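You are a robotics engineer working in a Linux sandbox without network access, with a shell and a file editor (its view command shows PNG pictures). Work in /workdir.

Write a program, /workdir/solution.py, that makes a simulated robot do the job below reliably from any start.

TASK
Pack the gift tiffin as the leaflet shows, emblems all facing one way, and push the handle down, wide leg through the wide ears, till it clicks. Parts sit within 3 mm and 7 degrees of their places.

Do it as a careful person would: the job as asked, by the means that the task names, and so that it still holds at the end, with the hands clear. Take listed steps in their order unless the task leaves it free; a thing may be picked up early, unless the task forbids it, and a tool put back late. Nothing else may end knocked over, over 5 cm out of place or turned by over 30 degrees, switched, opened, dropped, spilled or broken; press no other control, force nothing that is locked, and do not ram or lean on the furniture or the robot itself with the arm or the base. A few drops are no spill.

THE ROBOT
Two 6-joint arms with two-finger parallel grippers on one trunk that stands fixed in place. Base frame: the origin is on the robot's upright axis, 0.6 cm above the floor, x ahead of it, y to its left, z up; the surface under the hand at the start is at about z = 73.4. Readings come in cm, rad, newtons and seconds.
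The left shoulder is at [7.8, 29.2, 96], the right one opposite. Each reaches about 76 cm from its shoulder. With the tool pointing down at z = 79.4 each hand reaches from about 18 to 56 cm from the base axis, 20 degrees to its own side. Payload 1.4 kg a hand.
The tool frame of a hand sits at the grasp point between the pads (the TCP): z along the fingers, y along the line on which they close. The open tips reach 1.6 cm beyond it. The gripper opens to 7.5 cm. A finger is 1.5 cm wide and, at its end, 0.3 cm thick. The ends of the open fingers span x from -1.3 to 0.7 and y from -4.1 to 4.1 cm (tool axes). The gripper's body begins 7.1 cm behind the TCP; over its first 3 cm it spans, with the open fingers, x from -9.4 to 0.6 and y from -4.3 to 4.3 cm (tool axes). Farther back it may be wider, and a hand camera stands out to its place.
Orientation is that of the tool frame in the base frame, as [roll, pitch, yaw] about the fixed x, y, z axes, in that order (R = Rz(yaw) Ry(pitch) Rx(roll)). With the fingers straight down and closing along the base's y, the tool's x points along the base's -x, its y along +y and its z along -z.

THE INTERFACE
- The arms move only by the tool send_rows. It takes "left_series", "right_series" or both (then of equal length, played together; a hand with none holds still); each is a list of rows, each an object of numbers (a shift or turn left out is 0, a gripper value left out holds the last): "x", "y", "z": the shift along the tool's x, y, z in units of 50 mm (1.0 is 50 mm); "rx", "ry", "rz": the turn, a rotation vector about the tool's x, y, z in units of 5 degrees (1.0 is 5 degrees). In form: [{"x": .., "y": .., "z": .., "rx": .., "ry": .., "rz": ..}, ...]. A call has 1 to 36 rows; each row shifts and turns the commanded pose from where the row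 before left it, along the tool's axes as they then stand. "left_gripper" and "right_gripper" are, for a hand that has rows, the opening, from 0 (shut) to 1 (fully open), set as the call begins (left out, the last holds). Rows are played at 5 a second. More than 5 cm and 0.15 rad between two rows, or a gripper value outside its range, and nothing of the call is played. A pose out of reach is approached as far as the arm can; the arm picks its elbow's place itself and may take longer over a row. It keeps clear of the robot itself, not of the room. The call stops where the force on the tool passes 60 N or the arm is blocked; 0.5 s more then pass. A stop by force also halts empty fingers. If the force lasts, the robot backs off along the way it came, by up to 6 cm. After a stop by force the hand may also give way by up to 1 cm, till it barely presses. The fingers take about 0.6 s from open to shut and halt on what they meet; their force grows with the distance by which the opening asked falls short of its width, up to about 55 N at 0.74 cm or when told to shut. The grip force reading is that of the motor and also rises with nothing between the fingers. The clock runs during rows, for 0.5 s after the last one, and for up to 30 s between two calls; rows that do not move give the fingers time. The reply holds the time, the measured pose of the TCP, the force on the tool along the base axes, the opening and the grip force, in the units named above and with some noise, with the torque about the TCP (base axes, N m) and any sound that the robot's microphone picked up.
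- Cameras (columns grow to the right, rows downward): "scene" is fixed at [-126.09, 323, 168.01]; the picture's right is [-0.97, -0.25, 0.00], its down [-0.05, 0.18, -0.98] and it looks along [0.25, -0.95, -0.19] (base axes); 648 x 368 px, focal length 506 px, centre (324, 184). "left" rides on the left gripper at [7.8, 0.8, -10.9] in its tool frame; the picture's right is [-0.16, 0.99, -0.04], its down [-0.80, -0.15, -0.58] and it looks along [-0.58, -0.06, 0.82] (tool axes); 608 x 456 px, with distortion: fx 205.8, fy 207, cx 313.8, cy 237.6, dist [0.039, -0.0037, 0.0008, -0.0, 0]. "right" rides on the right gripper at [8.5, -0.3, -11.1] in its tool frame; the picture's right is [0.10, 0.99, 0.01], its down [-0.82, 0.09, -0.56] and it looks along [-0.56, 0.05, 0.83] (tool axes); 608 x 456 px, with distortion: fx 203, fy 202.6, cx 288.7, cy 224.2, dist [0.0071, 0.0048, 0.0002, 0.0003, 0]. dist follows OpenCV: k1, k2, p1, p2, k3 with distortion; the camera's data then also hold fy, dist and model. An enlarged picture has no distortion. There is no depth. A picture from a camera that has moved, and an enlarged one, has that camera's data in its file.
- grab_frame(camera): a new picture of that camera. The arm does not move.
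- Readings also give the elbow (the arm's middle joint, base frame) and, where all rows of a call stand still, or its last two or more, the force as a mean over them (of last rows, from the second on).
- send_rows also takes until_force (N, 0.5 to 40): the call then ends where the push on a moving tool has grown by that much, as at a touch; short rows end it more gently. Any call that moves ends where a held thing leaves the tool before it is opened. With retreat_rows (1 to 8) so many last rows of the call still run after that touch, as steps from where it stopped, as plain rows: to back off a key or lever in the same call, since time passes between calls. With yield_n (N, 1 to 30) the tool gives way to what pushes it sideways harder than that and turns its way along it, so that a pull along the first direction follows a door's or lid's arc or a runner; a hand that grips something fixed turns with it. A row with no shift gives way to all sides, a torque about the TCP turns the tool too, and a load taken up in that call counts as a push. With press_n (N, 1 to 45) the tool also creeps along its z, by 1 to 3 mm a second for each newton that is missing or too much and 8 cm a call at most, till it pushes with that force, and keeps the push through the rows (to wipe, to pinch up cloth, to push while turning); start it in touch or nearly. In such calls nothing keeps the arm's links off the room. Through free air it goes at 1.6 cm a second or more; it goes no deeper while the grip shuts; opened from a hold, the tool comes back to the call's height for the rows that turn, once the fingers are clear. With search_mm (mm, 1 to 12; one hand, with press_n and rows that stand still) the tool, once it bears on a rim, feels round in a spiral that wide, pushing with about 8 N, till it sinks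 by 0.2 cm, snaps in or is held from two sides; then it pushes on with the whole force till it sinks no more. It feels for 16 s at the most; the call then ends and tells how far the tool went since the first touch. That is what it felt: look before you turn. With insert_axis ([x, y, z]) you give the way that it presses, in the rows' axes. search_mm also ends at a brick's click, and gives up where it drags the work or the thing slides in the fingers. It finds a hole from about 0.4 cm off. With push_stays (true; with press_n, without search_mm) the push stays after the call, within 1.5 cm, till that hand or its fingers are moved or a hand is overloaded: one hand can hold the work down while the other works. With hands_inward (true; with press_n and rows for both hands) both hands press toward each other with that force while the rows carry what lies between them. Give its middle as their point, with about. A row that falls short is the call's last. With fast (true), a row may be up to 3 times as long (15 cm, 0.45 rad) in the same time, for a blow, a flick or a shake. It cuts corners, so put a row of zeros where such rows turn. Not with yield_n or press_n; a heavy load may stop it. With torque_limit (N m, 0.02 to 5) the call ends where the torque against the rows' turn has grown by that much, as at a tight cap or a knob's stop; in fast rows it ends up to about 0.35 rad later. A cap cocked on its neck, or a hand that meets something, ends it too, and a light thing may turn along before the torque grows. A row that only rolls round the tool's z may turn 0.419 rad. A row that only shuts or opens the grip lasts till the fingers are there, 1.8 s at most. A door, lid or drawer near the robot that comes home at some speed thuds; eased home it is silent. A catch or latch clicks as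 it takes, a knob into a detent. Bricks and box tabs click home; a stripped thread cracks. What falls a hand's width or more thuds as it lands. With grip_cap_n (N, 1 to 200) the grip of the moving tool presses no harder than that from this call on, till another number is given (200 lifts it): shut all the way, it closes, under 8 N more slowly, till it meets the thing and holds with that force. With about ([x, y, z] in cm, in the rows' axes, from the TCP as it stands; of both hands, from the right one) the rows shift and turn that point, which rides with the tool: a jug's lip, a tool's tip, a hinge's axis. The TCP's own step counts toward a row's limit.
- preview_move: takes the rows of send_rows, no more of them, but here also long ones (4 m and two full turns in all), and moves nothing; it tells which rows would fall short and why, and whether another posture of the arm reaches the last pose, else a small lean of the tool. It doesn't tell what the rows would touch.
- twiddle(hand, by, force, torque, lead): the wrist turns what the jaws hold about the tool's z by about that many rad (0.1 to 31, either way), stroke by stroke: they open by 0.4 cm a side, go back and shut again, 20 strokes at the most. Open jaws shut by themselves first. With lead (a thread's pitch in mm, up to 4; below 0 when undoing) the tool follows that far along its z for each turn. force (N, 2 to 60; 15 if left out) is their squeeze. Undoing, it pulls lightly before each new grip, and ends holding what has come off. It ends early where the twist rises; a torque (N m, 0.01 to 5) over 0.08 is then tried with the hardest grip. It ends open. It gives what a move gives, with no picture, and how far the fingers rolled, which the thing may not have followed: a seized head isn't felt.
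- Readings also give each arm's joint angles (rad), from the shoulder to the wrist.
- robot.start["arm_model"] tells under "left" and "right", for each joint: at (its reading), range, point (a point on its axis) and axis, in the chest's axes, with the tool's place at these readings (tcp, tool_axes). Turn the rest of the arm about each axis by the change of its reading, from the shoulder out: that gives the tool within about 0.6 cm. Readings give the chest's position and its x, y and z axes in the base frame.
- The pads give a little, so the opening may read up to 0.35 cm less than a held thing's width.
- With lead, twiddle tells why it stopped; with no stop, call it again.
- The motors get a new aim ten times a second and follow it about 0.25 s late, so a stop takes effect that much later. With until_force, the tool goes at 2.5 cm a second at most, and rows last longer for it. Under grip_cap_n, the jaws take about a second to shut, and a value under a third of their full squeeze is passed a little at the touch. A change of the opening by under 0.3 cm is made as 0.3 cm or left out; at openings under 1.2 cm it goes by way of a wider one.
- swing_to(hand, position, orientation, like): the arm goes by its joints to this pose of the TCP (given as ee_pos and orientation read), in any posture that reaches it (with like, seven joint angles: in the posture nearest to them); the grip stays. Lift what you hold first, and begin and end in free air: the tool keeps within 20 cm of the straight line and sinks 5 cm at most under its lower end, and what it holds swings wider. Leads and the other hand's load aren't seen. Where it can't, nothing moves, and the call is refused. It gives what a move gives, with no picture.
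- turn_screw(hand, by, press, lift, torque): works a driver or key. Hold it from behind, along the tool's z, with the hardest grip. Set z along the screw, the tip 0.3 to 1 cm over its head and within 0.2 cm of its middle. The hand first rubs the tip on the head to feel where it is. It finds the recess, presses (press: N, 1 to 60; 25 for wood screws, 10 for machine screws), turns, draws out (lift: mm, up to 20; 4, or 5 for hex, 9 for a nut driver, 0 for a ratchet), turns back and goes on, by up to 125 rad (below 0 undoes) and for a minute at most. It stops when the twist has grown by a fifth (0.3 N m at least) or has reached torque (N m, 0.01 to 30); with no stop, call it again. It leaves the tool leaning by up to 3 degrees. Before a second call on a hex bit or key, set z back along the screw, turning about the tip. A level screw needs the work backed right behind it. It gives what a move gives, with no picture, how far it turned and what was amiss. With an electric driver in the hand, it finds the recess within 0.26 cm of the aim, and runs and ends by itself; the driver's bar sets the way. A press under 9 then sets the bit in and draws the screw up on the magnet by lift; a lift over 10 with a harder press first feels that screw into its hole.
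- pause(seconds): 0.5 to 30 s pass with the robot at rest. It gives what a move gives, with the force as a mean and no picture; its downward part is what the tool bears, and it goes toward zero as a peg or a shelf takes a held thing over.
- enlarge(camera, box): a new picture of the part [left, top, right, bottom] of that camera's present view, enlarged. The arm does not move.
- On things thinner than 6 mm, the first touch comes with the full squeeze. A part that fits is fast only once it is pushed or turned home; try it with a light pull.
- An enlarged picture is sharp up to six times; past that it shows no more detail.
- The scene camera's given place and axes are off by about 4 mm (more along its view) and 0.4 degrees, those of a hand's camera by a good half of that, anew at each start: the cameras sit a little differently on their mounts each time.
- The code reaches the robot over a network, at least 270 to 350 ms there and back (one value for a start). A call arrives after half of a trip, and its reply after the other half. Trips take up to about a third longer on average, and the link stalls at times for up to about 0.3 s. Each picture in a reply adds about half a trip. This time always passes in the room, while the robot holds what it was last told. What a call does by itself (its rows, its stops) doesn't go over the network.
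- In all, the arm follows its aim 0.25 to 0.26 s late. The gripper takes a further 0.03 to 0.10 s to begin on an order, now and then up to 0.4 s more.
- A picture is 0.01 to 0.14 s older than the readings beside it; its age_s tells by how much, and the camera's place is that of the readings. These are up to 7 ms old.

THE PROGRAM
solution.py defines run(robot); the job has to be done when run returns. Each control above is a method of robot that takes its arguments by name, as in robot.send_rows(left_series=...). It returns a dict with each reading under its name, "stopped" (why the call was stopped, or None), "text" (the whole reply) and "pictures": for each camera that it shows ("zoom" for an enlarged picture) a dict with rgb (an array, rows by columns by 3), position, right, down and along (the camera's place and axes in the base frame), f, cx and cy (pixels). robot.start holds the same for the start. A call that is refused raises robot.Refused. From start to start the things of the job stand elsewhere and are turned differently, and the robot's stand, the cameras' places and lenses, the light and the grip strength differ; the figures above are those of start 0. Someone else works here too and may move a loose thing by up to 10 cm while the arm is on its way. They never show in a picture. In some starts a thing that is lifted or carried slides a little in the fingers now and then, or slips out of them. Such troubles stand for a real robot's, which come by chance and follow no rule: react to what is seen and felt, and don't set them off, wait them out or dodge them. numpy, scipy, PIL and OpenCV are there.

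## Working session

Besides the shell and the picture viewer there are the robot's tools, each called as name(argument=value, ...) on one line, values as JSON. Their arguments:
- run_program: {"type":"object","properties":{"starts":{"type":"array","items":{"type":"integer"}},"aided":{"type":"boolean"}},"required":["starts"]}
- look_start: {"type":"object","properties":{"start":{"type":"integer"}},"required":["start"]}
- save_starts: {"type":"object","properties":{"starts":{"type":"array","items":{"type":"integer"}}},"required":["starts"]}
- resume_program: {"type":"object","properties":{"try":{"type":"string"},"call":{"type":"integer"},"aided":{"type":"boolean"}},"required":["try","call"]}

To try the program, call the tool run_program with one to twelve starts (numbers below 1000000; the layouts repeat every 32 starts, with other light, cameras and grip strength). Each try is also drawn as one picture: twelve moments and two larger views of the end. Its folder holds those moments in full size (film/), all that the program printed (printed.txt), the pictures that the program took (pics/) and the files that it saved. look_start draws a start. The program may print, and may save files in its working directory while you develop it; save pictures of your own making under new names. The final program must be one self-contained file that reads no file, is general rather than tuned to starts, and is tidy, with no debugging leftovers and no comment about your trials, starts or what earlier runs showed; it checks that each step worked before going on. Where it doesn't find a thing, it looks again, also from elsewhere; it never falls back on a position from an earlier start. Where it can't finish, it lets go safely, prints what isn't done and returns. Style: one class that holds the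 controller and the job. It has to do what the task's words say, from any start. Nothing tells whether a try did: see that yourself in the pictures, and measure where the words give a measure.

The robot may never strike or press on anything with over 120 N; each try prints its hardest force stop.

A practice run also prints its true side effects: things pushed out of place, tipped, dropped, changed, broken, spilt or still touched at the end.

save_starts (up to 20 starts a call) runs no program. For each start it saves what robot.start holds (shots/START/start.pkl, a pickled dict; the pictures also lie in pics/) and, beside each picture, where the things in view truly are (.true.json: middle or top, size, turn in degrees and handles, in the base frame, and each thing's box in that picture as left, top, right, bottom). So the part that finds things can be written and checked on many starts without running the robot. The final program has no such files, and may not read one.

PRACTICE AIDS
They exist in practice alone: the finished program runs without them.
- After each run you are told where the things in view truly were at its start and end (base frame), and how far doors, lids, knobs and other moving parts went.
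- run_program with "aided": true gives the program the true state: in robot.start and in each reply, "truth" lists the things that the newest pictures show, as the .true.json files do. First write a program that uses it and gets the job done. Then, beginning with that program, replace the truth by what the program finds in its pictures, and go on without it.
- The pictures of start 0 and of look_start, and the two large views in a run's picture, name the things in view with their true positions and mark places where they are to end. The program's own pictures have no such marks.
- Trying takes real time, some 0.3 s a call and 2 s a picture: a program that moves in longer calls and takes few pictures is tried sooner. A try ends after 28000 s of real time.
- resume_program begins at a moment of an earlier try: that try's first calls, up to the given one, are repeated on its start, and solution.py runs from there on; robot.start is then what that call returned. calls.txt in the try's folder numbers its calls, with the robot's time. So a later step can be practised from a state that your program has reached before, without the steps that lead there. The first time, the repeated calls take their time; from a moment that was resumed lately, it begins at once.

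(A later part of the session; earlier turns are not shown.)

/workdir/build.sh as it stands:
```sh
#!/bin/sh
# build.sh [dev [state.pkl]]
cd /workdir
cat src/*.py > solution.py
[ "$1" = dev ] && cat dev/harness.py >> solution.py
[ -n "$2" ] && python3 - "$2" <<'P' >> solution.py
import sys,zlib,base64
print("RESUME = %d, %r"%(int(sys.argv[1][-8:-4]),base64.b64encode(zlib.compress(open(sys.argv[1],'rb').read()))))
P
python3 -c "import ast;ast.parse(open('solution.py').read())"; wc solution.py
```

```bash
cd /workdir && sed -n 780,1100p src/g_job.py
```

```text
        moved = norm(difference(hover(CARRY), arm.way_out) * [1, 1, 1, 6, 6, 6])
        if moved > 3 or self.effort(arm, hover(0)[None], room, plan.opening)[0] > BLOCKED:
            raise RuntimeError(f"the {thing.name} stands otherwise than planned for")
        self.step(arm, hover(3.2), 0.8)
        self.look(arm, thing)
        self.settle(arm, hover(2.4), 0.15, tries=4)
        arm.way_out = hover(CARRY)
        self.step(arm, hover(1.0))
        self.settle(arm, hover(0), 0.1, tries=3)
        self.grip(arm, thing)
        arm.plan, arm.way_out = plan, shift(z=CARRY) @ self.aim(arm)
        self.lower(arm, self.aim(arm), (1.5, 3.5, CARRY) if thing.shape is HANDLE else (2, CARRY))
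        self.look(arm)

    def grip(self, arm, thing):
        opening, thing.spot = arm.opening, None
        self.send(arm, [], rest=5, opening=0.0, grip_cap_n=20 if thing.shape is TUB else 200)
        if self.width(arm) < LEAST_WIDTH[thing.shape.kind]:
            self.send(arm, [], opening=opening)
            thing.lost = True
            raise RuntimeError(f"the fingers missed the {thing.name}")
        arm.load, arm.hold, arm.loose, arm.tries = thing, inv(self.tool(arm)) @ thing.pose, False, 0
        arm.origin, thing.rest = levelled(thing.pose), None

    def release_opening(self, arm):
        if arm.load.shape is TUB:
            return 5.49 * self.scale + (0.3 if arm.load is self.things[1] else 0.6)
        return self.width(arm) + (0.9 if arm.load.shape is HANDLE else 1.2)

    def let_go(self, arm):
        opening, arm.load = self.release_opening(arm), None
        self.send(arm, [], rest=3, opening=opening)

    def deliver(self, arm):
        """Takes the load where it is meant to go, or back to the table where that is not safe."""
        arm.tries += 1
        if arm.tries > 3 or arm.loose or self.missing:
            self.set_aside(arm)
        elif not arm.plan.final or self.base is None:
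            self.put_down(arm, arm.plan.goal)
        elif arm.load.shape is HANDLE:
            self.thread(arm)
        else:
            self.stack(arm)

    def best_turn(self, arm, places, room):
        """Of the poses given for the load, the one that suits the arm best; a round load may turn."""
        turns = turn(Z, np.arange(0, 360, 10 if arm.load.shape.turns is None else 360) * DEG)
        poses = (np.reshape(places, (-1, 1, 4, 4)) @ turns).reshape(-1, 4, 4)
        return poses[self.effort(arm, poses @ inv(arm.hold), room, self.width(arm) + 1).argmin()]

    def set_aside(self, arm):
        """Puts the load back where it stood if it is still above there, or else at a free place."""
        thing, places = arm.load, arm.origin
        if thing.shape is HANDLE:
            places = levelled(self.spots[self.stand].pose)
        elif self.is_over_stack(arm.origin) or norm((thing.pose - arm.origin)[:2, 3]) > 3:
            places = [place @ turn(Z, np.arange(0, 360, 30) * DEG)
                      for place in self.free_places(thing, thing.pose[:2, 3], 5)]
        self.put_down(arm, places)

    def set_down_here(self, arm):
        """Lowers the load till it bears on something, and lets go."""
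        arm.way_out = self.aim(arm)
        self.lower(arm, self.aim(arm), -np.arange(0.5, 35, 0.5), 6)
        self.let_go(arm)
        self.withdraw(arm)

    def put_down(self, arm, places):
        """Sets the load on the table, or the handle in its stand."""
        thing = arm.load
        place = self.best_turn(arm, places, self.room([thing]))
        self.travel(arm, shift(z=CARRY + 3 * (arm.loose and thing.shape is not HANDLE)) @ place @ inv(arm.hold))
        self.attempt(self.look, arm)
        rest, mouth = (STAND_FLOOR, STAND_TOP - 0.3) if thing.shape is HANDLE else (0.0, 1.5)
        goal = shift(z=self.table + rest * self.scale - place[2, 3]) @ place @ inv(arm.hold)
        if arm.loose:
            self.lower(arm, goal, np.arange(CARRY + 1, 0, -0.5), 6)
        else:
            self.settle(arm, shift(z=mouth) @ goal, 0.15, tries=5)
            self.lower(arm, goal, [*np.arange(0.4, mouth - 0.5, 0.9)[::-1], -0.1], 7)
        if thing.shape is HANDLE and self.miss(arm, goal)[2] < -1.5 and arm.tries < 8:
            raise RuntimeError("the handle misses its stand")
        self.let_go(arm)
        thing.pose, thing.rest = goal @ arm.hold, rest
        self.withdraw(arm)
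        self.look(arm, thing)

    def stack(self, arm):
        """Sets the load in or on the top tin, as low as the fingers can go."""
        thing, base = arm.load, self.base
        seat = self.seat_of(thing)
        spin = inv(seat) @ self.best_turn(arm, seat, self.room([thing, *self.packed]))

        def goal(height=0.0):
            return shift(z=height) @ self.seat_of(thing) @ spin @ inv(arm.hold)

        def lowest():
            stop = finger_stop(inv(base.pose) @ goal(), self.release_opening(arm), base.shape, self.scale)
            return max(stop + 0.1, 0.55 if thing is self.things[2] else 0.4)

        mouth = (base.shape.height - thing.level) * self.scale
        self.travel(arm, goal(mouth + 4))
        self.look(arm, base)
        self.settle(arm, goal(mouth + 2), 0.25, twist=0.012)
        self.look(arm, base, reach=0.8)
        arm.way_out = goal(max(mouth + 2, CARRY))
        if thing.shape is TUB:
            self.lower(arm, goal(), np.arange(lowest() + 0.7, mouth + 1.5, 1.5)[::-1])
            self.look(arm, base, reach=0.8)
            self.settle(arm, goal(lowest()), 0.05, tries=12, twist=1)
        else:
            self.settle(arm, goal(mouth + 0.4), 0.08, tries=7, twist=0.012)
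            self.lower(arm, goal(), [0.35] if thing.shape is LID else [0.35, -0.03])
        self.let_go(arm)
        thing.pose, base.spot = goal() @ arm.hold, None
        self.step(arm, shift(z=1.5) @ self.aim(arm), 0)
        self.withdraw(arm)
        if thing.shape is not TUB:
            self.look(arm, thing)

    def reach_in(self, plan, outward, opening):
        """Brings the empty fingers to a planned pose in the top tin, along a line, checking by eye."""
        arm, base = plan.arm, self.base
        relative = shift(*-base.pose[:3, 3]) @ plan.tool

        def goal(distance):
            return shift(*base.pose[:3, 3] + distance * outward) @ relative

        if plan.cost > BLOCKED:
            raise RuntimeError(f"no hand gets at the tub in the {base.name}")
        self.travel(arm, goal(7), opening=opening)
        self.look(arm, base)
        self.settle(arm, goal(3.5), 0.12, tries=4)
        self.look(arm, base, reach=0.8)
        arm.way_out, base.spot = goal(7), None
        self.settle(arm, goal(1.5), 0.1, tries=4)
        self.step(arm, goal(0.6))
        self.settle(arm, goal(0), 0.08, tries=3)

    def slide(self, tub):
        """Takes a tub between the fingers where it stands, and slides it to the middle of its tin."""
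        offset, opening = (self.seat_of(tub) - tub.pose)[:3, 3], 5.49 * self.scale + 0.7
        inward = shift(*offset * max(0, 1 - 0.8 / norm(offset)))
        tools = (inward @ tub.pose @ self.grips(tub, True)[0]).reshape(-1, 4, 4)
        stops = np.array([finger_stop(inv(self.base.pose) @ tool, opening, self.base.shape, self.scale)
                          for tool in tools])
        plan = self.easiest(shift(z=stops.clip(0, 0.7)) @ tools, 10 * (stops + 0.5).clip(0),
                            self.room([tub, *self.packed]), opening, (0, 7))
        self.reach_in(plan, np.array([0, 0, 1]), opening)
        arm, tub.pose = plan.arm, shift(*-offset) @ self.seat_of(tub)
        self.grip(arm, tub)
        arm.plan = Record(final=True)
        arm.way_out = shift(z=CARRY) @ self.aim(arm)
        self.step(arm, shift(z=0.8) @ self.aim(arm))
        self.settle(arm, shift(z=0.55) @ self.seat_of(tub) @ inv(arm.hold), 0.05, tries=12, twist=1)
        self.let_go(arm)
        self.withdraw(arm)

    def nudge(self, tub):
        """Pushes a tub that is too deep to be gripped to the middle, with the shut fingers' side."""
        offset, lean = (self.seat_of(tub) - tub.pose)[:3, 3], 22 * DEG
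        edge = (tub.pose @ turn(Z, bearing(offset, np.zeros(3)))
                @ shift(TUB.ring[0] * self.scale + 0.75, 0, TUB.height * self.scale - 0.6) @ turn(Y, -lean))
        tools = edge @ pointing(np.radians([90, -90]), 16 * DEG) @ shift(z=-TIP)
        plan = self.easiest(tools, 0, self.room([tub, *self.packed]), 0.0, (0, 7))
        self.reach_in(plan, edge[:3, 2], 0.0)
        start = self.aim(plan.arm)
        self.creep(plan.arm, offset + 0.15 * unit(offset))
        self.creep(plan.arm, (start - self.aim(plan.arm))[:3, 3])
        self.withdraw(plan.arm)

    # ------------------------------------------------------------ The handle

    def thread(self, arm):
        """Feeds the handle's legs down through the ears, into the deep tin's sockets."""
        handle, base = arm.load, self.base

        def goal(height):
            return shift(z=height) @ self.seat_of(handle) @ inv(arm.hold)

        self.clicked = False
        mouth = (FLAT_TIN.height - 0.525 - handle.level) * self.scale
        self.travel(arm, goal(mouth + 3.2))
        self.look(arm, base)
        self.settle(arm, goal(mouth + 1.3), 0.15, twist=0.01)
        self.look(arm, base, reach=0.6)
        self.settle(arm, goal(mouth + 0.4), 0.08, tries=7, twist=0.012)
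        arm.way_out, base.spot = goal(mouth + 2), None
        self.lower(arm, goal(0), [mouth - 0.3, *np.linspace(mouth - 1, 0, 12), -0.2], 7, gain=0.4)
        if self.miss(arm, goal(0))[2] < -0.8:
            raise RuntimeError("the handle's legs catch on the way down")
        self.let_go(arm)
        arm.way_out = self.aim(arm) @ shift(z=-5)
        for distance in (0.3, 0.5, 0.7, 1.0):
            self.step(arm, self.aim(arm) @ shift(z=-distance))
        self.withdraw(arm)
        self.look(arm, handle)

    def press(self, thing, force):
        """Pushes a part straight down, a few newtons more at a time, up to a force or a click.

        The lid is pushed with the shut fingers' tips; the handle is gripped, which also rights it.
        """
        plan = self.plan_press(thing, self.seat_of(thing), self.room([thing, *self.packed]))
        arm, guide = plan.arm, self.base if thing.shape is HANDLE else thing
        relative = shift(*-self.seat_of(thing)[:3, 3]) @ plan.tool
        self.travel(arm, shift(z=3.5) @ plan.tool, opening=4.6)
        self.look(arm, guide)
        place = self.seat_of(thing) if thing.shape is HANDLE else thing.pose
        tool = shift(*place[:3, 3]) @ relative
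        arm.way_out, self.base.spot = shift(z=3.5) @ tool, None
        self.settle(arm, shift(z=2.5) @ tool, 0.15, tries=4)
        if thing.shape is LID:
            self.send(arm, [], rest=4, opening=0.0)
        self.settle(arm, shift(z=0.7) @ tool, 0.08)
        self.lower(arm, tool, (0.3, 0.0))
        self.send(arm, [], rest=5, opening=0.0, grip_cap_n=200)
        levers = overhangs(arm.name, solve_joints(arm.name, tool)[0])
        for push in np.arange(4, force + 25, 4):
            if self.clicked or self.push_on(arm) > force:
                break
            self.send(arm, [arm.wanted + arm.lead + JOINT_YIELD * levers * push])
        self.send(arm, np.linspace(arm.command, arm.wanted + arm.lead, 6)[1:])
        self.send(arm, [], rest=4, opening=4.6 if thing.shape is HANDLE else 0.0)
        self.withdraw(arm)

    # ------------------------------------------------------------ The whole job

    def advance(self, thing):
        """Does the next thing that there is to do for a part."""
        if self.surveyed and self.missing:
            self.search(self.busy)
        if self.busy.load:
            self.deliver(self.busy)
            return
        if thing.lost and self.base and not self.base.lost:
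            self.inspect(thing)
        self.survey()
        if self.base is None:
            if self.site is None:
                self.site = self.choose_site()
            thing.packed = norm(difference(thing.pose, self.site) * [1, 1, 0, 0, 0, 8]) < 1.5
            if not thing.packed:
                self.bring(thing, self.site)
        elif not self.is_over_stack(thing.pose):
            self.bring(thing, self.seat_of(thing))
        else:
            if thing.spot is None:
                self.inspect(thing)
            if not thing.lost:
                self.finish(thing)

    def finish(self, thing):
        """Accepts a part on the stack, or else corrects it."""
        base = self.base
        if self.is_seated(thing):
            if thing.shape is HANDLE:
                self.press(thing, 50)
                if not self.clicked:
                    raise RuntimeError("the handle did not click")
            elif thing.shape is LID:
                self.press(thing, 35)
                base.shape = CLOSED_TIN
            elif thing.shape is FLAT_TIN:
                miss = difference(thing.pose, self.seat_of(thing)).clip(-0.17, 0.17)
                self.drift = miss * [0.6, 0.6, 0, 0, 0, 0.6]
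            thing.packed, thing.rest, thing.spot = True, base.rest + thing.level, None
        elif thing.shape is TUB:
            thing.corrections += 1
            (self.nudge if thing is self.things[1] else self.slide)(thing)
        else:
            self.bring(thing, self.seat_of(thing))

    def recover(self):
        """After trouble: backs off, and notes whether the load is gone."""
        arm = self.busy
        self.setbacks += 1
        if arm.load:
            self.send(arm, [], rest=4)
            if self.width(arm) < LEAST_WIDTH[arm.load.shape.kind]:
                arm.load.lost, arm.load = True, None
        self.withdraw(arm)
        if self.base is None and arm.load is None:
            self.site = None

    def attempt(self, action, *arguments):
        try:
            action(*arguments)
            return True
        except (RuntimeError, ValueError, cv2.error, self.robot.Refused) as trouble:
            print("Trouble:", trouble)
            return False

    def pack(self):
        for arm in self.arms:
            self.seat_camera(arm)
        for thing in self.things:
            self.setbacks = 0
            for _ in range(16):
                if not thing.packed and not self.attempt(self.advance, thing):
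                    self.attempt(self.recover)
            if not thing.packed:
                break
        for release in (self.set_aside, self.set_aside, self.set_down_here):
            if self.busy.load and not self.attempt(release, self.busy):
                self.attempt(self.recover)
        for arm in self.arms:
            self.attempt(self.park, arm)
        left = [thing.name for thing in self.things if not thing.packed]
        print("Not done: " + ", ".join(left) if left else "The tiffin is packed.")


def run(robot):
    TiffinPacker(robot).pack()
```

```bash
cd /workdir && cat src/d_parts.py src/f_room.py; cat dev/harness.py
```

```text
def tin_shape(height, foot, ear_bottom, lid=()):
    """A tin with its narrow ear toward +x; its emblem then faces -y."""
    ear_top = height - 0.525
    ears = [(1, 1.07), (-1, 1.46)]
    solids = [lathe([(4.67, foot), (4.67, height - 0.02)]),
              *[block([4.66 * side, 5.88 * side], [-half, half], [ear_bottom, ear_top])
                for side, half in ears],
              lathe([(4.05, 0), (4.27, 0.22), (4.27, foot + 0.1)]), *lid]
    mouths = [(block([4.81 * side, 5.735 * side], [0.14 - half, half - 0.14], [ear_top])[[0, 1, 3, 2]],
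               index) for index, (side, half) in enumerate(ears, 1)]
    seams = [(corners[48:96], 4) for corners in lid[:1]]
    paint = lathe([(4.67, z) for z in np.linspace(1.1, height - 0.8, 5)])
    return make_shape(solids, None if lid else (4.52, height - 0.1), mouths + seams, kind="tin", height=height,
                      middle=[0, 0, 0.7 * height], ring=(4.52, height), paint=paint, facing=unit(paint * [1, 1, 0]),
                      turns=np.arange(-90, 90, 3) * DEG,
                      posts=[(0, 4.7, height), (4.9, 1.7, ear_top), (-4.9, 1.7, ear_top)])


def tub_shape():
    body = lathe([(2.66, 0), (2.745, 2.35), (2.745, 2.95), (2.6, 3.1)])
    return make_shape([body], kind="tub", height=3.1, middle=[0, 0, 2], ring=(2.72, 3.0), turns=None,
                      paint=lathe([(1.9, 3.1), (2.25, 3.1)]), facing=[0, 0, 1],
                      posts=[(0, 2.75, 3.1)])


def lid_shape():
    solids = [lathe([(4.67, 0.67), (4.67, 0.72), (3.0, 1.27), (0.9, 1.62)]),
              lathe([(1.03, 1.94), (1.03, 2.83), (0.69, 3.12)], 24),
              lathe([(4.05, 0), (4.27, 0.22), (4.27, 0.7)])]
    return make_shape(solids, kind="lid", height=3.12, middle=[0, 0, 1], ring=(4.67, 0.7), turns=None,
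                      paint=lathe([(2.7, 1.3), (3.7, 1.0)]), facing=[0, 0, 1],
                      posts=[(0, 4.7, 1.3), (0, 1.05, 3.1)])


def handle_shape():
    """The handle standing on its tips, with its narrow leg toward +x."""
    barrel = lathe([(0.66, -4.1), (0.91, -3.7), (1.0, 0), (0.91, 3.7), (0.66, 4.1)], 24)
    solids = [barrel[:, ::-1] + [0, 0, BAR],
              block([-5.42, 5.42], [-0.375, 0.375], [BAR - 0.12, BAR + 0.12])]
    for side, half in ((1, 0.48), (-1, 0.87)):
        sections = [(0.175, 0), (half, 1.25), (half, 14.2), (0.375, BAR - 0.12)]
        solids.append(np.vstack([block([5.13 * side, 5.42 * side], [-y, y], [z])
                                 for y, z in sections]))
    return make_shape(solids, kind="handle", height=BAR + 1, middle=[0, 0, BAR], ring=(None, BAR), turns=np.zeros(1),
                      paint=block(np.linspace(-3.4, 3.4, 30), [0], [BAR]), facing=[0, 0, 1],
                      posts=[(x, 1.4, BAR + 1) for x in (-4.6, -2.3, 0, 2.3, 4.6)])


def gripper_solids(opening):
    """Both fingers and the gripper's body, in the tool's frame."""
    rings = [block([back, 0.6], [opening / 2, opening / 2 + thick], [z]) for z, back, thick in FINGER]
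    pieces = [np.r_[a, b] * [1, side, 1] for a, b in zip(rings, rings[1:]) for side in (1, -1)]
    return pieces + [block([-9.4, 0.6], [-5.2, 5.2], [-7.1, -13])]


BAR = 15.5
STAND_FLOOR, STAND_TOP = 0.95, 4.1
FINGER = [(TIP, -0.53, 0.26), (-1.2, -2.68, 0.77), (-3.4, -4.9, 1.5), (-6.0, -9.4, 2.4),
          (-7.1, -9.4, 2.4)]
DEEP_TIN, FLAT_TIN = tin_shape(7.5, 0.21, 5.135), tin_shape(4.8, 0.52, 3.08)
TUB, LID, HANDLE = tub_shape(), lid_shape(), handle_shape()
CLOSED_TIN = tin_shape(4.8, 0.52, 3.08, [corners + [0, 0, 4.26] for corners in LID.solids[:2]])
FINGERTIPS = make_shape(gripper_solids(FULL_OPENING)[:2], middle=[0, 0, 0], turns=None)

# Each paint as tint_of() gives it.
GREEN, YELLOW, RED = [-0.30, 0.09, -0.34], [0.13, 0.48, -0.22], [0.48, -0.07, -0.34]
BROWN, BLUE, PINK = [0.33, 0.08, -0.40], [-0.42, -0.61, -0.32], [0.30, -0.23, 0.0]
TEAL, WOOD = [-0.48, 0.03, -0.22], [0.29, 0.25, -0.22]

# The leaflet's steps: each part, its paint, and how high it sits in the frame of the tin before it.
STEPS = [("deep tin", DEEP_TIN, GREEN, 0.0),
         ("first choco tub", TUB, BROWN, 0.44),
         ("second choco tub", TUB, BROWN, 3.54),
         ("yellow tin", FLAT_TIN, YELLOW, 6.96),
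         ("cheese tub", TUB, BLUE, 0.75),
         ("red tin", FLAT_TIN, RED, 4.26),
         ("jam tub", TUB, PINK, 0.75),
         ("lid", LID, TEAL, 4.26),
         ("handle", HANDLE, WOOD, -5.61)]


# ---------------------------------------------------------------- Room to move

BEAM_MIDDLE, BEAM_HALF = np.array([4.0, 0.0, 82.0]), np.array([12.5, 42.5, 3.5])
AROUND_BEAM = BEAM_MIDDLE + (BEAM_HALF + 1.5) * block([-1, 1], np.linspace(-1, 1, 30), [-1, 1])
BLOCKED = 100.0
CARRY = 6.0
PARKING = {"left": 50 * DEG, "right": -40 * DEG}

# Hand, heading, tilt and roll in degrees; the first six show the whole table.
LOOKOUTS = [("left", -15, -5, -35), ("left", -30, 15, -35), ("left", 30, -5, 0), ("left", 45, 15, 0),
            ("right", 45, 15, 35), ("right", 0, 25, -70), ("right", 15, 25, 35), ("right", 15, 0, 0),
            ("left", -45, 35, -35), ("left", -10, 28, 0), ("left", 15, 5, -35), ("left", 30, -5, 35),
            ("left", 60, 15, 70)]


def hand_balls(opening, camera):
    """Balls that cover the hand and its camera: x, y, z and radius in the tool's frame."""
    fingers = [(x, side * (opening + thick) / 2, z, thick / 2) for z, back, thick in FINGER[:4]
               for x in np.linspace(back + thick / 2, 0.6 - thick / 2, int(2 - back / 2.5))
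               for side in (1, -1)]
    body = [(x, y, -9.0, 2.8) for x in (-7.3, -1.7) for y in (-3.3, 3.3)]
    wrist = [(-4.4, 0, -13, 3.4), (-4.4, 0, -18, 4.0), (-4.4, 0, -24, 4.5)]
    return np.array(fingers + body + wrist + [(3, 0, -13, 1.0), (*apply(camera, [0, 0, -2])[0], 2.2)])


def clearance(room, balls, poses):
    """For each pose, the least gap between the balls that ride on it and the room.

    The room holds upright posts (x, y, radius, top), a floor, the robot's beam, and a fence round
    the parts that slopes outward like the leaflet behind it.
    """
    points, radii = apply(poses, balls[:, :3]).astype(np.float32), balls[:, 3]
    x, y, z = np.moveaxis(points, -1, 0)
    beyond = (points[..., :2] @ room.fence[:, :2].T + room.fence[:, 2]).max(axis=-1)
    gaps = np.minimum(z - room.floor, 7.5 + 0.5 * (z - room.table) - beyond)
    gaps = np.minimum(gaps, norm((abs(points - BEAM_MIDDLE) - BEAM_HALF).clip(0), axis=-1))
    for post_x, post_y, radius, top in room.posts:
        aside, over = np.hypot(x - post_x, y - post_y) - radius, z - top
        gaps = np.minimum(gaps, np.hypot(aside.clip(0), over.clip(0)) + np.maximum(aside, over).clip(None, 0))
    return (gaps - radii).min(axis=-1)


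def grasps_of(shape, scale, depth, tilts):
    """Tool poses in a part's frame, as [way to hold it, turn about a round part], and their costs."""
    def pinch(tilt, contact):
        ahead = contact * np.tan(tilt - 20 * DEG)
        rise = 0.6 * abs(np.sin(tilt)) - 0.2
        return shift(ahead, 0, shape.height * scale - depth + rise) @ pointing(0, tilt) @ shift(z=-TIP)

    tilts = np.array(tilts) * DEG
    if shape.kind == "handle":
        tilt, side, half, pitch = grid(tilts, [1, -1], [0, np.pi], np.radians([-12, 0, 12, 22, 30]))
        poses = (shift(z=BAR * scale) @ turn(X, side * tilt) @ pointing(half, pitch)
                 @ shift(0.3, 0, depth - TIP))
        return poses[:, None], ((tilt - 50 * DEG) / (15 * DEG))**2 + (pitch / (8 * DEG))**2
    if shape.kind == "tin":
        angle, half, side, tilt = grid([0, 44, 60, 75, 90, 105, 120, 136], [0, 180], [1, -1], tilts)
        wall = turn(Z, (angle + half) * DEG) @ shift(np.where(angle == 0, 5.1, 4.48) * scale)
        poses = wall @ turn(Z, side * 90 * DEG) @ pinch(tilt, depth)
        near_ear = np.where(angle == 0, 1.5, ((angle - 90) / 45)**4)
        return poses[:, None], ((tilt - 18 * DEG) / (20 * DEG))**2 + near_ear
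    poses = turn(Z, np.arange(24) * 15 * DEG) @ pinch(tilts, depth / 2)[:, None]
    return poses, ((tilts - 20 * DEG) / (15 * DEG))**2


def swung(hold, degrees):
    """A held part's poses in the tool's frame, swung about the line between the fingertips."""
    return shift(z=1) @ turn(Y, np.radians(degrees)) @ shift(z=-1) @ hold


def finger_stop(tool, opening, tin, scale):
    """How far above a pose, given in a tin's frame, the fingers' backs come to the tin's rim."""
    z, back, thick = np.transpose(FINGER[::-1])
    along = np.arange(-6, TIP, 0.05)
    edges = [np.c_[x, side * (opening / 2 + np.interp(along, z, thick)), along]
             for x in (np.full_like(along, 0.6), np.interp(along, z, back)) for side in (1, -1)]
    points = apply(tool, np.vstack(edges))
    return tin.height * scale - points[norm(points[:, :2], axis=1) > 4.42 * scale - 0.28, 2].min()




# ================================================================ DEV HARNESS
import pickle as _pk, time as _time, traceback as _tb, os as _os, sys as _sys
np.set_printoptions(precision=2, suppress=True, linewidth=200)
_KEY = {"deep tin": "deep", "first choco tub": "choco", "second choco tub": "choco", "yellow tin": "yellow", "cheese tub": "cheese",
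        "red tin": "red", "jam tub": "jam", "lid": "lid", "handle": "handle"}
_H = Record(n=0, truth=[], clock=0.0, pic=0, job=None, fits=[], depth=0)


def _f(v, d=2):
    return "[" + " ".join(("%." + str(d) + "f") % x for x in np.ravel(v)) + "]"


def _say(*a):
    with open("trace.txt", "a") as f:
        print("%4d %4.0f" % (_H.n, _H.clock), " " * _H.depth, *a, file=f)


class _Proxy:
    def __init__(s, robot):
        s.r, s.start, s.Refused = robot, robot.start, robot.Refused
        s.f = open("log.pkl", "wb") if "offline" not in vars(robot) else None
        s.keep("start", {}, robot.start)

    def keep(s, name, k, r):
        if s.f:
            _pk.dump((name, k, r), s.f)
            s.f.flush()
        _H.clock = r.get("clock", _H.clock)
        if r.get("pictures"):
            _H.truth = r.get("truth") or []
            if isinstance(_H.truth, dict):
                _H.truth = _H.truth.get("things", [])

    def __getattr__(s, name):
        def call(**k):
            _H.n += 1
            try:
                r = getattr(s.r, name)(**k)
            except s.Refused as e:
                s.keep(name, k, {"refused": str(e)})
                raise
            s.keep(name, k, r)
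            for l in r.get("text", "").split("\n"):
                if "heard" in l or "out of reach" in l or "stopped" in l:
                    _say("!!", l[:200])
            return r
        return call


def _true(thing, pose):
    c = [t for t in _H.truth if _KEY[thing.name] in t["name"] and "stand" not in t["name"]]
    if not c:
        return ""
    h = thing.shape.height
    mid = apply(pose, [0, 0, h / 2 * _H.job.scale])[0]
    t = min(c, key=lambda t: norm(t["centre"] - mid))
    e = "" if thing.shape.turns is None else " dyaw %.1f" % ((yaw_of(pose) / DEG - t["yaw"] + 180) % 360 - 180)
    return "ERR" + _f(mid - t["centre"]) + e + (" tilt %s" % t["tilt"] if t.get("tilt") else "")


def _wrap(name, after=None, before=None, deep=0):
    if not hasattr(TiffinPacker, name):
        return
    old = getattr(TiffinPacker, name)

    def new(self, *a, **k):
        _H.job = self
        if before:
            before(self, *a, **k)
        _H.depth += deep
        try:
            r = old(self, *a, **k)
        except Exception as e:
            if not hasattr(e, "said"):
                e.said = 1
                _say("RAISE in", name, e, "" if isinstance(e, RuntimeError) else _tb.format_exc())
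            raise
        finally:
            _H.depth -= deep
        if after:
            after(self, r, *a, **k)
        return r
    setattr(TiffinPacker, name, new)


_fit_shape = fit_shape


def fit_shape(view, shape, guesses, reach, lean, above, halves=(0,), **k):
    fit = _fit_shape(view, shape, guesses, reach, lean, above, halves, **k)
    _H.fit = fit
    if halves:
        im = (255 * (view.rgb[:, :, ::-1] / max(np.percentile(view.rgb, 99), 100)).clip(0, 1) ** .7 * (.75 + .25 * view.clear[..., None])).astype(np.uint8)
        im = np.ascontiguousarray(im)
        e = outline(view, shape, fit.pose, above)
        z = view.focal / e.seen[:, 2].clip(3)
        o, s = nearest_edges(view, e, max(1.5, .04 * z.mean()))
        for u, g, c in zip(e.pixels, (s > 0) & (abs(o) < np.maximum(.06 * z, 1.4)), pixels_at(view.clear, e.pixels)):
            cv2.circle(im, tuple(int(x) for x in np.rint(u * 16).clip(-1e6, 1e6)), 20, (255, 128, 0) if not c else (0, 255, 0) if g else (0, 0, 255), -1, cv2.LINE_AA, 4)
        _H.pic += 1
        cv2.imwrite("fit_%04d_%03d.jpg" % (_H.n, _H.pic), im[::-1, ::-1])
    return fit


def _ps(P):
    return _f(P[:3, 3]) + " y%.1f l%.1f" % (yaw_of(P) / DEG, lean_of(P) / DEG)


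def _fs():
    f = _H.fit
    return "sup %.2f sh %.2f" % (f.support, f.shown) + (" lead %.0f" % (f.merit - f.rival.merit) if hasattr(f, "rival") else "")


def _save(self, *a, **k):
    d = {k: v for k, v in vars(self).items() if k != "robot"}
    for arm in self.arms:
        arm.lens.rgb = arm.lens.image = None
    shapes = {id(v): n for n, v in globals().items() if isinstance(v, Record) and n.isupper() and n[0] != "_"}
    with open("state_%04d.pkl" % _H.n, "wb") as f:
        p = _pk.Pickler(f)
        p.persistent_id = lambda o: shapes.get(id(o))
        p.dump(d)


_wrap("measure", lambda s, r, view, thing, *a, **k: _say("see" if r else "NOT", view.arm.name[0], thing.name, _fs(), *([
    "#%d" % thing.spot, _ps(thing.pose), "mf %.0f/%d s%.3f t%.2f" % (s.misfit, len(s.sightings), s.scale, s.table), _true(thing, thing.pose)] if r else [])))
_wrap("measure_load", lambda s, r, view, *a, **k: _say("load", view.arm.load.name, _fs(), _ps(view.arm.load.pose), "moved",
      _f(difference(view.arm.hold, _H.hold) / [1, 1, 1, DEG, DEG, DEG]), "w%.2f" % s.width(view.arm), _true(view.arm.load, view.arm.load.pose)),
      lambda s, view, *a, **k: setattr(_H, "hold", view.arm.hold))
_wrap("settle", lambda s, r, arm, goal, *a, **k: _say("settled in", _H.n - _H.n0, _f(s.miss(arm, goal) / [1, 1, 1, DEG, DEG, DEG]), "F", _f(s.reading[arm.name + "_ft_force"], 0)),
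      lambda s, *a, **k: setattr(_H, "n0", _H.n))
_wrap("step", lambda s, r, arm, goal, *a, **k: _say("   .", _f(s.miss(arm, goal) / [1, 1, 1, DEG, DEG, DEG]), "z%.1f" % goal[2, 3], "F", _f(s.reading[arm.name + "_ft_force"], 0), "w%.2f" % s.width(arm)))
_wrap("travel", lambda s, r, arm, goal, *a, **k: _say("went", arm.name[0], _f(goal[:3, 3], 1), "q", _f(arm.wanted), "miss", _f(s.miss(arm, goal) / [1, 1, 1, DEG, DEG, DEG], 1)))
_wrap("pick", None, lambda s, thing, plan, room: _say("PICK", thing.name, plan.arm.name, "cost %.1f tilt %.0f" % (plan.cost, 180 - lean_of(thing.pose @ plan.grasp) / DEG), "to", _ps(plan.goal)), 1)
_wrap("choose_site", lambda s, r: _say("SITE", _ps(r), "model", _f(s.model[:2], 3), *[_f(s.model[a.columns] * ([1e3] * 6 + [1e4] * 6 + [10] * 6 + [1e3] * 3), 0) for a in s.arms]))
def _rel(s, thing):
    t = [[t for t in _H.truth if _KEY[x.name] in t["name"] and "stand" not in t["name"]] for x in (thing, s.base)]
    if not all(t):
        return ""
    a = min(t[0], key=lambda t: norm(t["centre"] - apply(thing.pose, [0, 0, thing.shape.height / 2])[0]))
    return "TRUE" + _f(np.subtract(a["centre"], t[1][0]["centre"])[:2], 1) + " dz%.1f y%.0f t%s" % (a["foot_top_z"][0] - t[1][0]["foot_top_z"][0] - thing.level * s.scale, a["yaw"] - t[1][0]["yaw"], a["tilt"])


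_wrap("is_seated", lambda s, r, thing: _say("SEATED" if r else "UNSEATED", thing.name, _f(difference(thing.pose, s.seat_of(thing))[:3]), "yaw %.1f lean %.1f" % ((yaw_of(thing.pose) - yaw_of(s.base.pose)) / DEG, lean_of(thing.pose) / DEG), _rel(s, thing)))
_wrap("send", lambda s, r, arm, *a, **k: "press" in [f.name for f in _tb.extract_stack(limit=5)] and _say("push", _f(s.miss(arm, s.aim(arm)) / [1, 1, 1, DEG, DEG, DEG]), _f(s.reading[arm.name + "_ft_force"], 0)))


def _count(s):
    _H.troubles = getattr(_H, "troubles", 0) + 1
    if _H.troubles > MAX_TROUBLES:
        raise SystemExit


MAX_TROUBLES = 8
_wrap("recover", None, _count)
_wrap("advance", None, _save)
for _n in "search put_down stack thread press let_go recover inspect slide nudge set_aside".split():
    _wrap(_n, None, lambda s, *a, _n=_n, **k: _say(_n.upper()), 1)
for _n in "bring look route send follow advance".split():
    _wrap(_n)
def _tints(s, r):
    _H.truth = [t for c in ("scene",) for t in s.robot.grab_frame(camera=c).get("truth", [])]
    print("FOUND", *["%s%s%s" % (t.name[:3], _f(t.pose[:2, 3], 0), "" if t.shape.turns is None else "%.0f/%.0f" % (yaw_of(t.pose) / DEG, t.lead)) for t in s.things], "calls", _H.n, "mf %.0f/%d" % (s.misfit, len(s.sightings)))
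    if SURVEY_ONLY:
        raise SystemExit


SURVEY_ONLY = False
_wrap("tell_apart", _tints)
_run = run
RESUME = None


def run(robot):
    proxy = _Proxy(robot)
    t = _time.process_time()
    try:
        if RESUME:
            job = TiffinPacker.__new__(TiffinPacker)
            u = _pk.Unpickler(__import__("io").BytesIO(__import__("zlib").decompress(__import__("base64").b64decode(RESUME[1]))))
            u.persistent_load = lambda n: globals()[n]
            vars(job).update(u.load(), robot=proxy)
            _H.n = RESUME[0]
            TiffinPacker.seat_camera = lambda s, arm: None
            job.pack()
        else:
            _run(proxy)
    except SystemExit:
        return
    except Exception:
        print("EXC", repr(_sys.exc_info()[1]), [(f.name, f.lineno) for f in _tb.extract_tb(_sys.exc_info()[2]) if f.name != "new"])
    _say("END cpu %.0f" % (_time.process_time() - t))
```

```bash
cd /workdir && ./build.sh dev runs/031_start31/state_0090.pkl && cat dev/x_tub.py >> solution.py
```

```text
  1919  11661 126991 solution.py
```

resume_program(try="031_start31", call=90, aided=true)

```text
start 31: the program ran to its end; ended at 425 s after 135 calls; force stops 0; side effects: none; picture: runs/032_start31/film.png
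truly, at the start (base frame, cm): deep tiffin tin middle [42.4, 20.5, 77.0], turned -137.0 degrees; choco cookie tub middle [34.7, 32.0, 74.7], turned 25.0 degrees; choco cookie tub middle [55.6, 20.8, 74.7], turned 152.0 degrees; yellow tiffin tin middle [29.6, 46.1, 75.6], turned 50.0 degrees; cheese cookie tub middle [45.0, 6.1, 74.7], turned -75.0 degrees; red tiffin tin middle [42.9, 65.3, 75.6], turned -110.0 degrees; jam cookie tub middle [52.3, -7.8, 74.7], turned -127.0 degrees; tiffin lid middle [48.0, 39.4, 74.7], turned -50.0 degrees; tiffin handle middle [67.5, 10.7, 82.4], turned -99.0 degrees
truly, at the end (base frame, cm): deep tiffin tin middle [42.4, 20.5, 77.0], turned -137.0 degrees; choco cookie tub middle [42.5, 20.7, 75.2], turned 10.0 degrees; choco cookie tub middle [42.5, 20.6, 78.3], turned 149.0 degrees; yellow tiffin tin middle [29.6, 46.1, 75.6], turned 50.0 degrees; cheese cookie tub middle [45.0, 6.1, 74.7], turned -75.0 degrees; red tiffin tin middle [42.9, 65.3, 75.6], turned -110.0 degrees; jam cookie tub middle [52.3, -7.8, 74.7], turned -127.0 degrees; tiffin lid middle [48.0, 39.4, 74.7], turned -50.0 degrees; tiffin handle middle [67.5, 10.7, 82.4], turned -99.0 degrees; handle stand middle [67.2, 10.7, 75.2], turned -99.0 degrees
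```

```bash
cd /workdir && grep "PEEK\|SEATED\|RAISE" runs/032_start31/trace.txt | cut -c1-200
```

```text
 113  220   PEEK b world [0.01 0.01] tool [-0.01 -0.02] free [-0.07 -0.01] ex -0.04 tilt [0.0 -0.1] believed [-0.01 -0.03] z 0.49 sup 0.98 TRUE[0.2 -0.1] dz0.4 y
 115  222   PEEK c world [0.23 -0.12] tool [-0.25 0.02] free [-0.04 0.00] ex 0.14 tilt [-0.0 -0.1] believed [-0.01 -0.03] z 0.00 sup 0.99 TRUE[0.2 -0.2] dz0.1 y
 119  231  UNSEATED second choco tub [0.13 -0.21 0.00] yaw 137.7 lean 0.0 TRUE[0.2 -0.2] dz0.1 y285 t0
 127  246   PEEK a world [0.17 -0.40] tool [-0.43 0.07] free [-0.14 0.04] ex 0.20 tilt [-0.1 -0.1] believed [-0.24 0.00] z 0.00 sup 0.92 TRUE[0.2 -0.2] dz0.1 y
 132  253   PEEK b world [0.01 -0.18] tool [-0.16 0.08] free [-0.03 0.07] ex 0.09 tilt [0.0 -0.0] believed [-0.02 -0.00] z 0.58 sup 0.94 TRUE[-0.1 -0.2] dz0.5 
 134  255   PEEK c world [-0.00 -0.38] tool [-0.32 0.20] free [0.01 0.16] ex 0.23 tilt [-0.1 -0.0] believed [-0.02 -0.00] z 0.00 sup 0.91 TRUE[-0.2 -0.2] dz0.1 
 137  262  UNSEATED second choco tub [-0.18 -0.17 0.00] yaw 137.4 lean 0.0 TRUE[-0.2 -0.2] dz0.1 y286 t0
 146  281   PEEK a world [-0.10 -0.21] tool [0.22 0.08] free [0.35 0.06] ex 0.12 tilt [-0.0 -0.1] believed [0.25 -0.01] z 0.00 sup 0.95 TRUE[-0.2 -0.2] dz0.1 
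 155  295   PEEK b world [0.11 -0.04] tool [-0.05 0.10] free [0.03 0.09] ex 0.07 tilt [0.0 -0.0] believed [-0.01 -0.00] z 0.57 sup 0.94 TRUE[0.1 0.1] dz0.6 y2
 157  297   PEEK c world [0.04 0.01] tool [-0.04 0.02] free [0.14 0.00] ex 0.17 tilt [0.0 0.0] believed [-0.01 -0.00] z 0.00 sup 0.98 TRUE[0.0 0.2] dz0.1 y2
 160  307  UNSEATED second choco tub [-0.01 0.21 0.00] yaw 137.6 lean 0.0 TRUE[0.0 0.2] dz0.1 y286 t0
 170  326   PEEK a world [0.06 0.02] tool [0.02 -0.06] free [-0.28 -0.03] ex -0.27 tilt [0.0 -0.1] believed [0.21 0.00] z 0.00 sup 0.77 TRUE[0.0 0.2] dz0.1 y2
 180  342   PEEK b world [0.05 -0.13] tool [-0.13 -0.05] free [0.01 -0.06] ex 0.12 tilt [0.0 -0.1] believed [0.02 0.04] z 0.54 sup 0.87 TRUE[0.1 0.1] dz0.6 y2
 182  344   PEEK c world [0.17 -0.17] tool [-0.17 -0.17] free [0.03 -0.19] ex 0.19 tilt [0.1 -0.0] believed [0.02 0.04] z 0.00 sup 0.92 TRUE[0.2 0.0] dz0.1 y2
 185  352  SEATED second choco tub [0.17 -0.00 0.00] yaw 137.6 lean 0.0 TRUE[0.2 0.0] dz0.1 y286 t0
 194  370   PEEK a world [0.25 -0.05] tool [-0.25 0.05] free [0.03 0.02] ex 0.19 tilt [-0.1 -0.1] believed [-0.17 0.00] z 0.00 sup 0.90 TRUE[0.2 0.0] dz0.1 y2
 199  377   PEEK b world [0.17 0.09] tool [-0.17 -0.09] free [-0.08 -0.10] ex 0.06 tilt [-0.0 0.1] believed [0.03 -0.03] z 0.52 sup 0.96 TRUE[0.0 0.3] dz0.5 y2
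 201  379   PEEK c world [0.13 0.09] tool [-0.13 -0.09] free [0.16 -0.12] ex 0.21 tilt [0.1 0.1] believed [0.03 -0.03] z 0.00 sup 0.91 TRUE[-0.1 0.3] dz0.1 y
 204  387  UNSEATED second choco tub [-0.08 0.32 0.00] yaw 137.6 lean 0.0 TRUE[-0.1 0.3] dz0.1 y286 t0
 213  404   PEEK a world [-0.09 0.10] tool [0.12 0.05] free [0.13 0.05] ex 0.01 tilt [-0.1 0.0] believed [0.33 -0.01] z 0.00 sup 0.88 TRUE[-0.1 0.3] dz0.1 y
 220  415   PEEK b world [0.02 -0.20] tool [-0.20 0.04] free [-0.06 0.02] ex 0.12 tilt [0.1 0.1] believed [-0.03 0.02] z 0.57 sup 0.92 TRUE[0.1 0.1] dz0.7 y2
 222  417   PEEK c world [-0.01 -0.21] tool [-0.20 0.06] free [-0.04 0.05] ex 0.15 tilt [0.0 0.3] believed [-0.03 0.02] z 0.00 sup 0.92 TRUE[0.1 0.1] dz0.1 y2
 225  424  SEATED second choco tub [0.04 0.06 0.00] yaw 137.6 lean 0.0 TRUE[0.1 0.1] dz0.1 y286 t0
```

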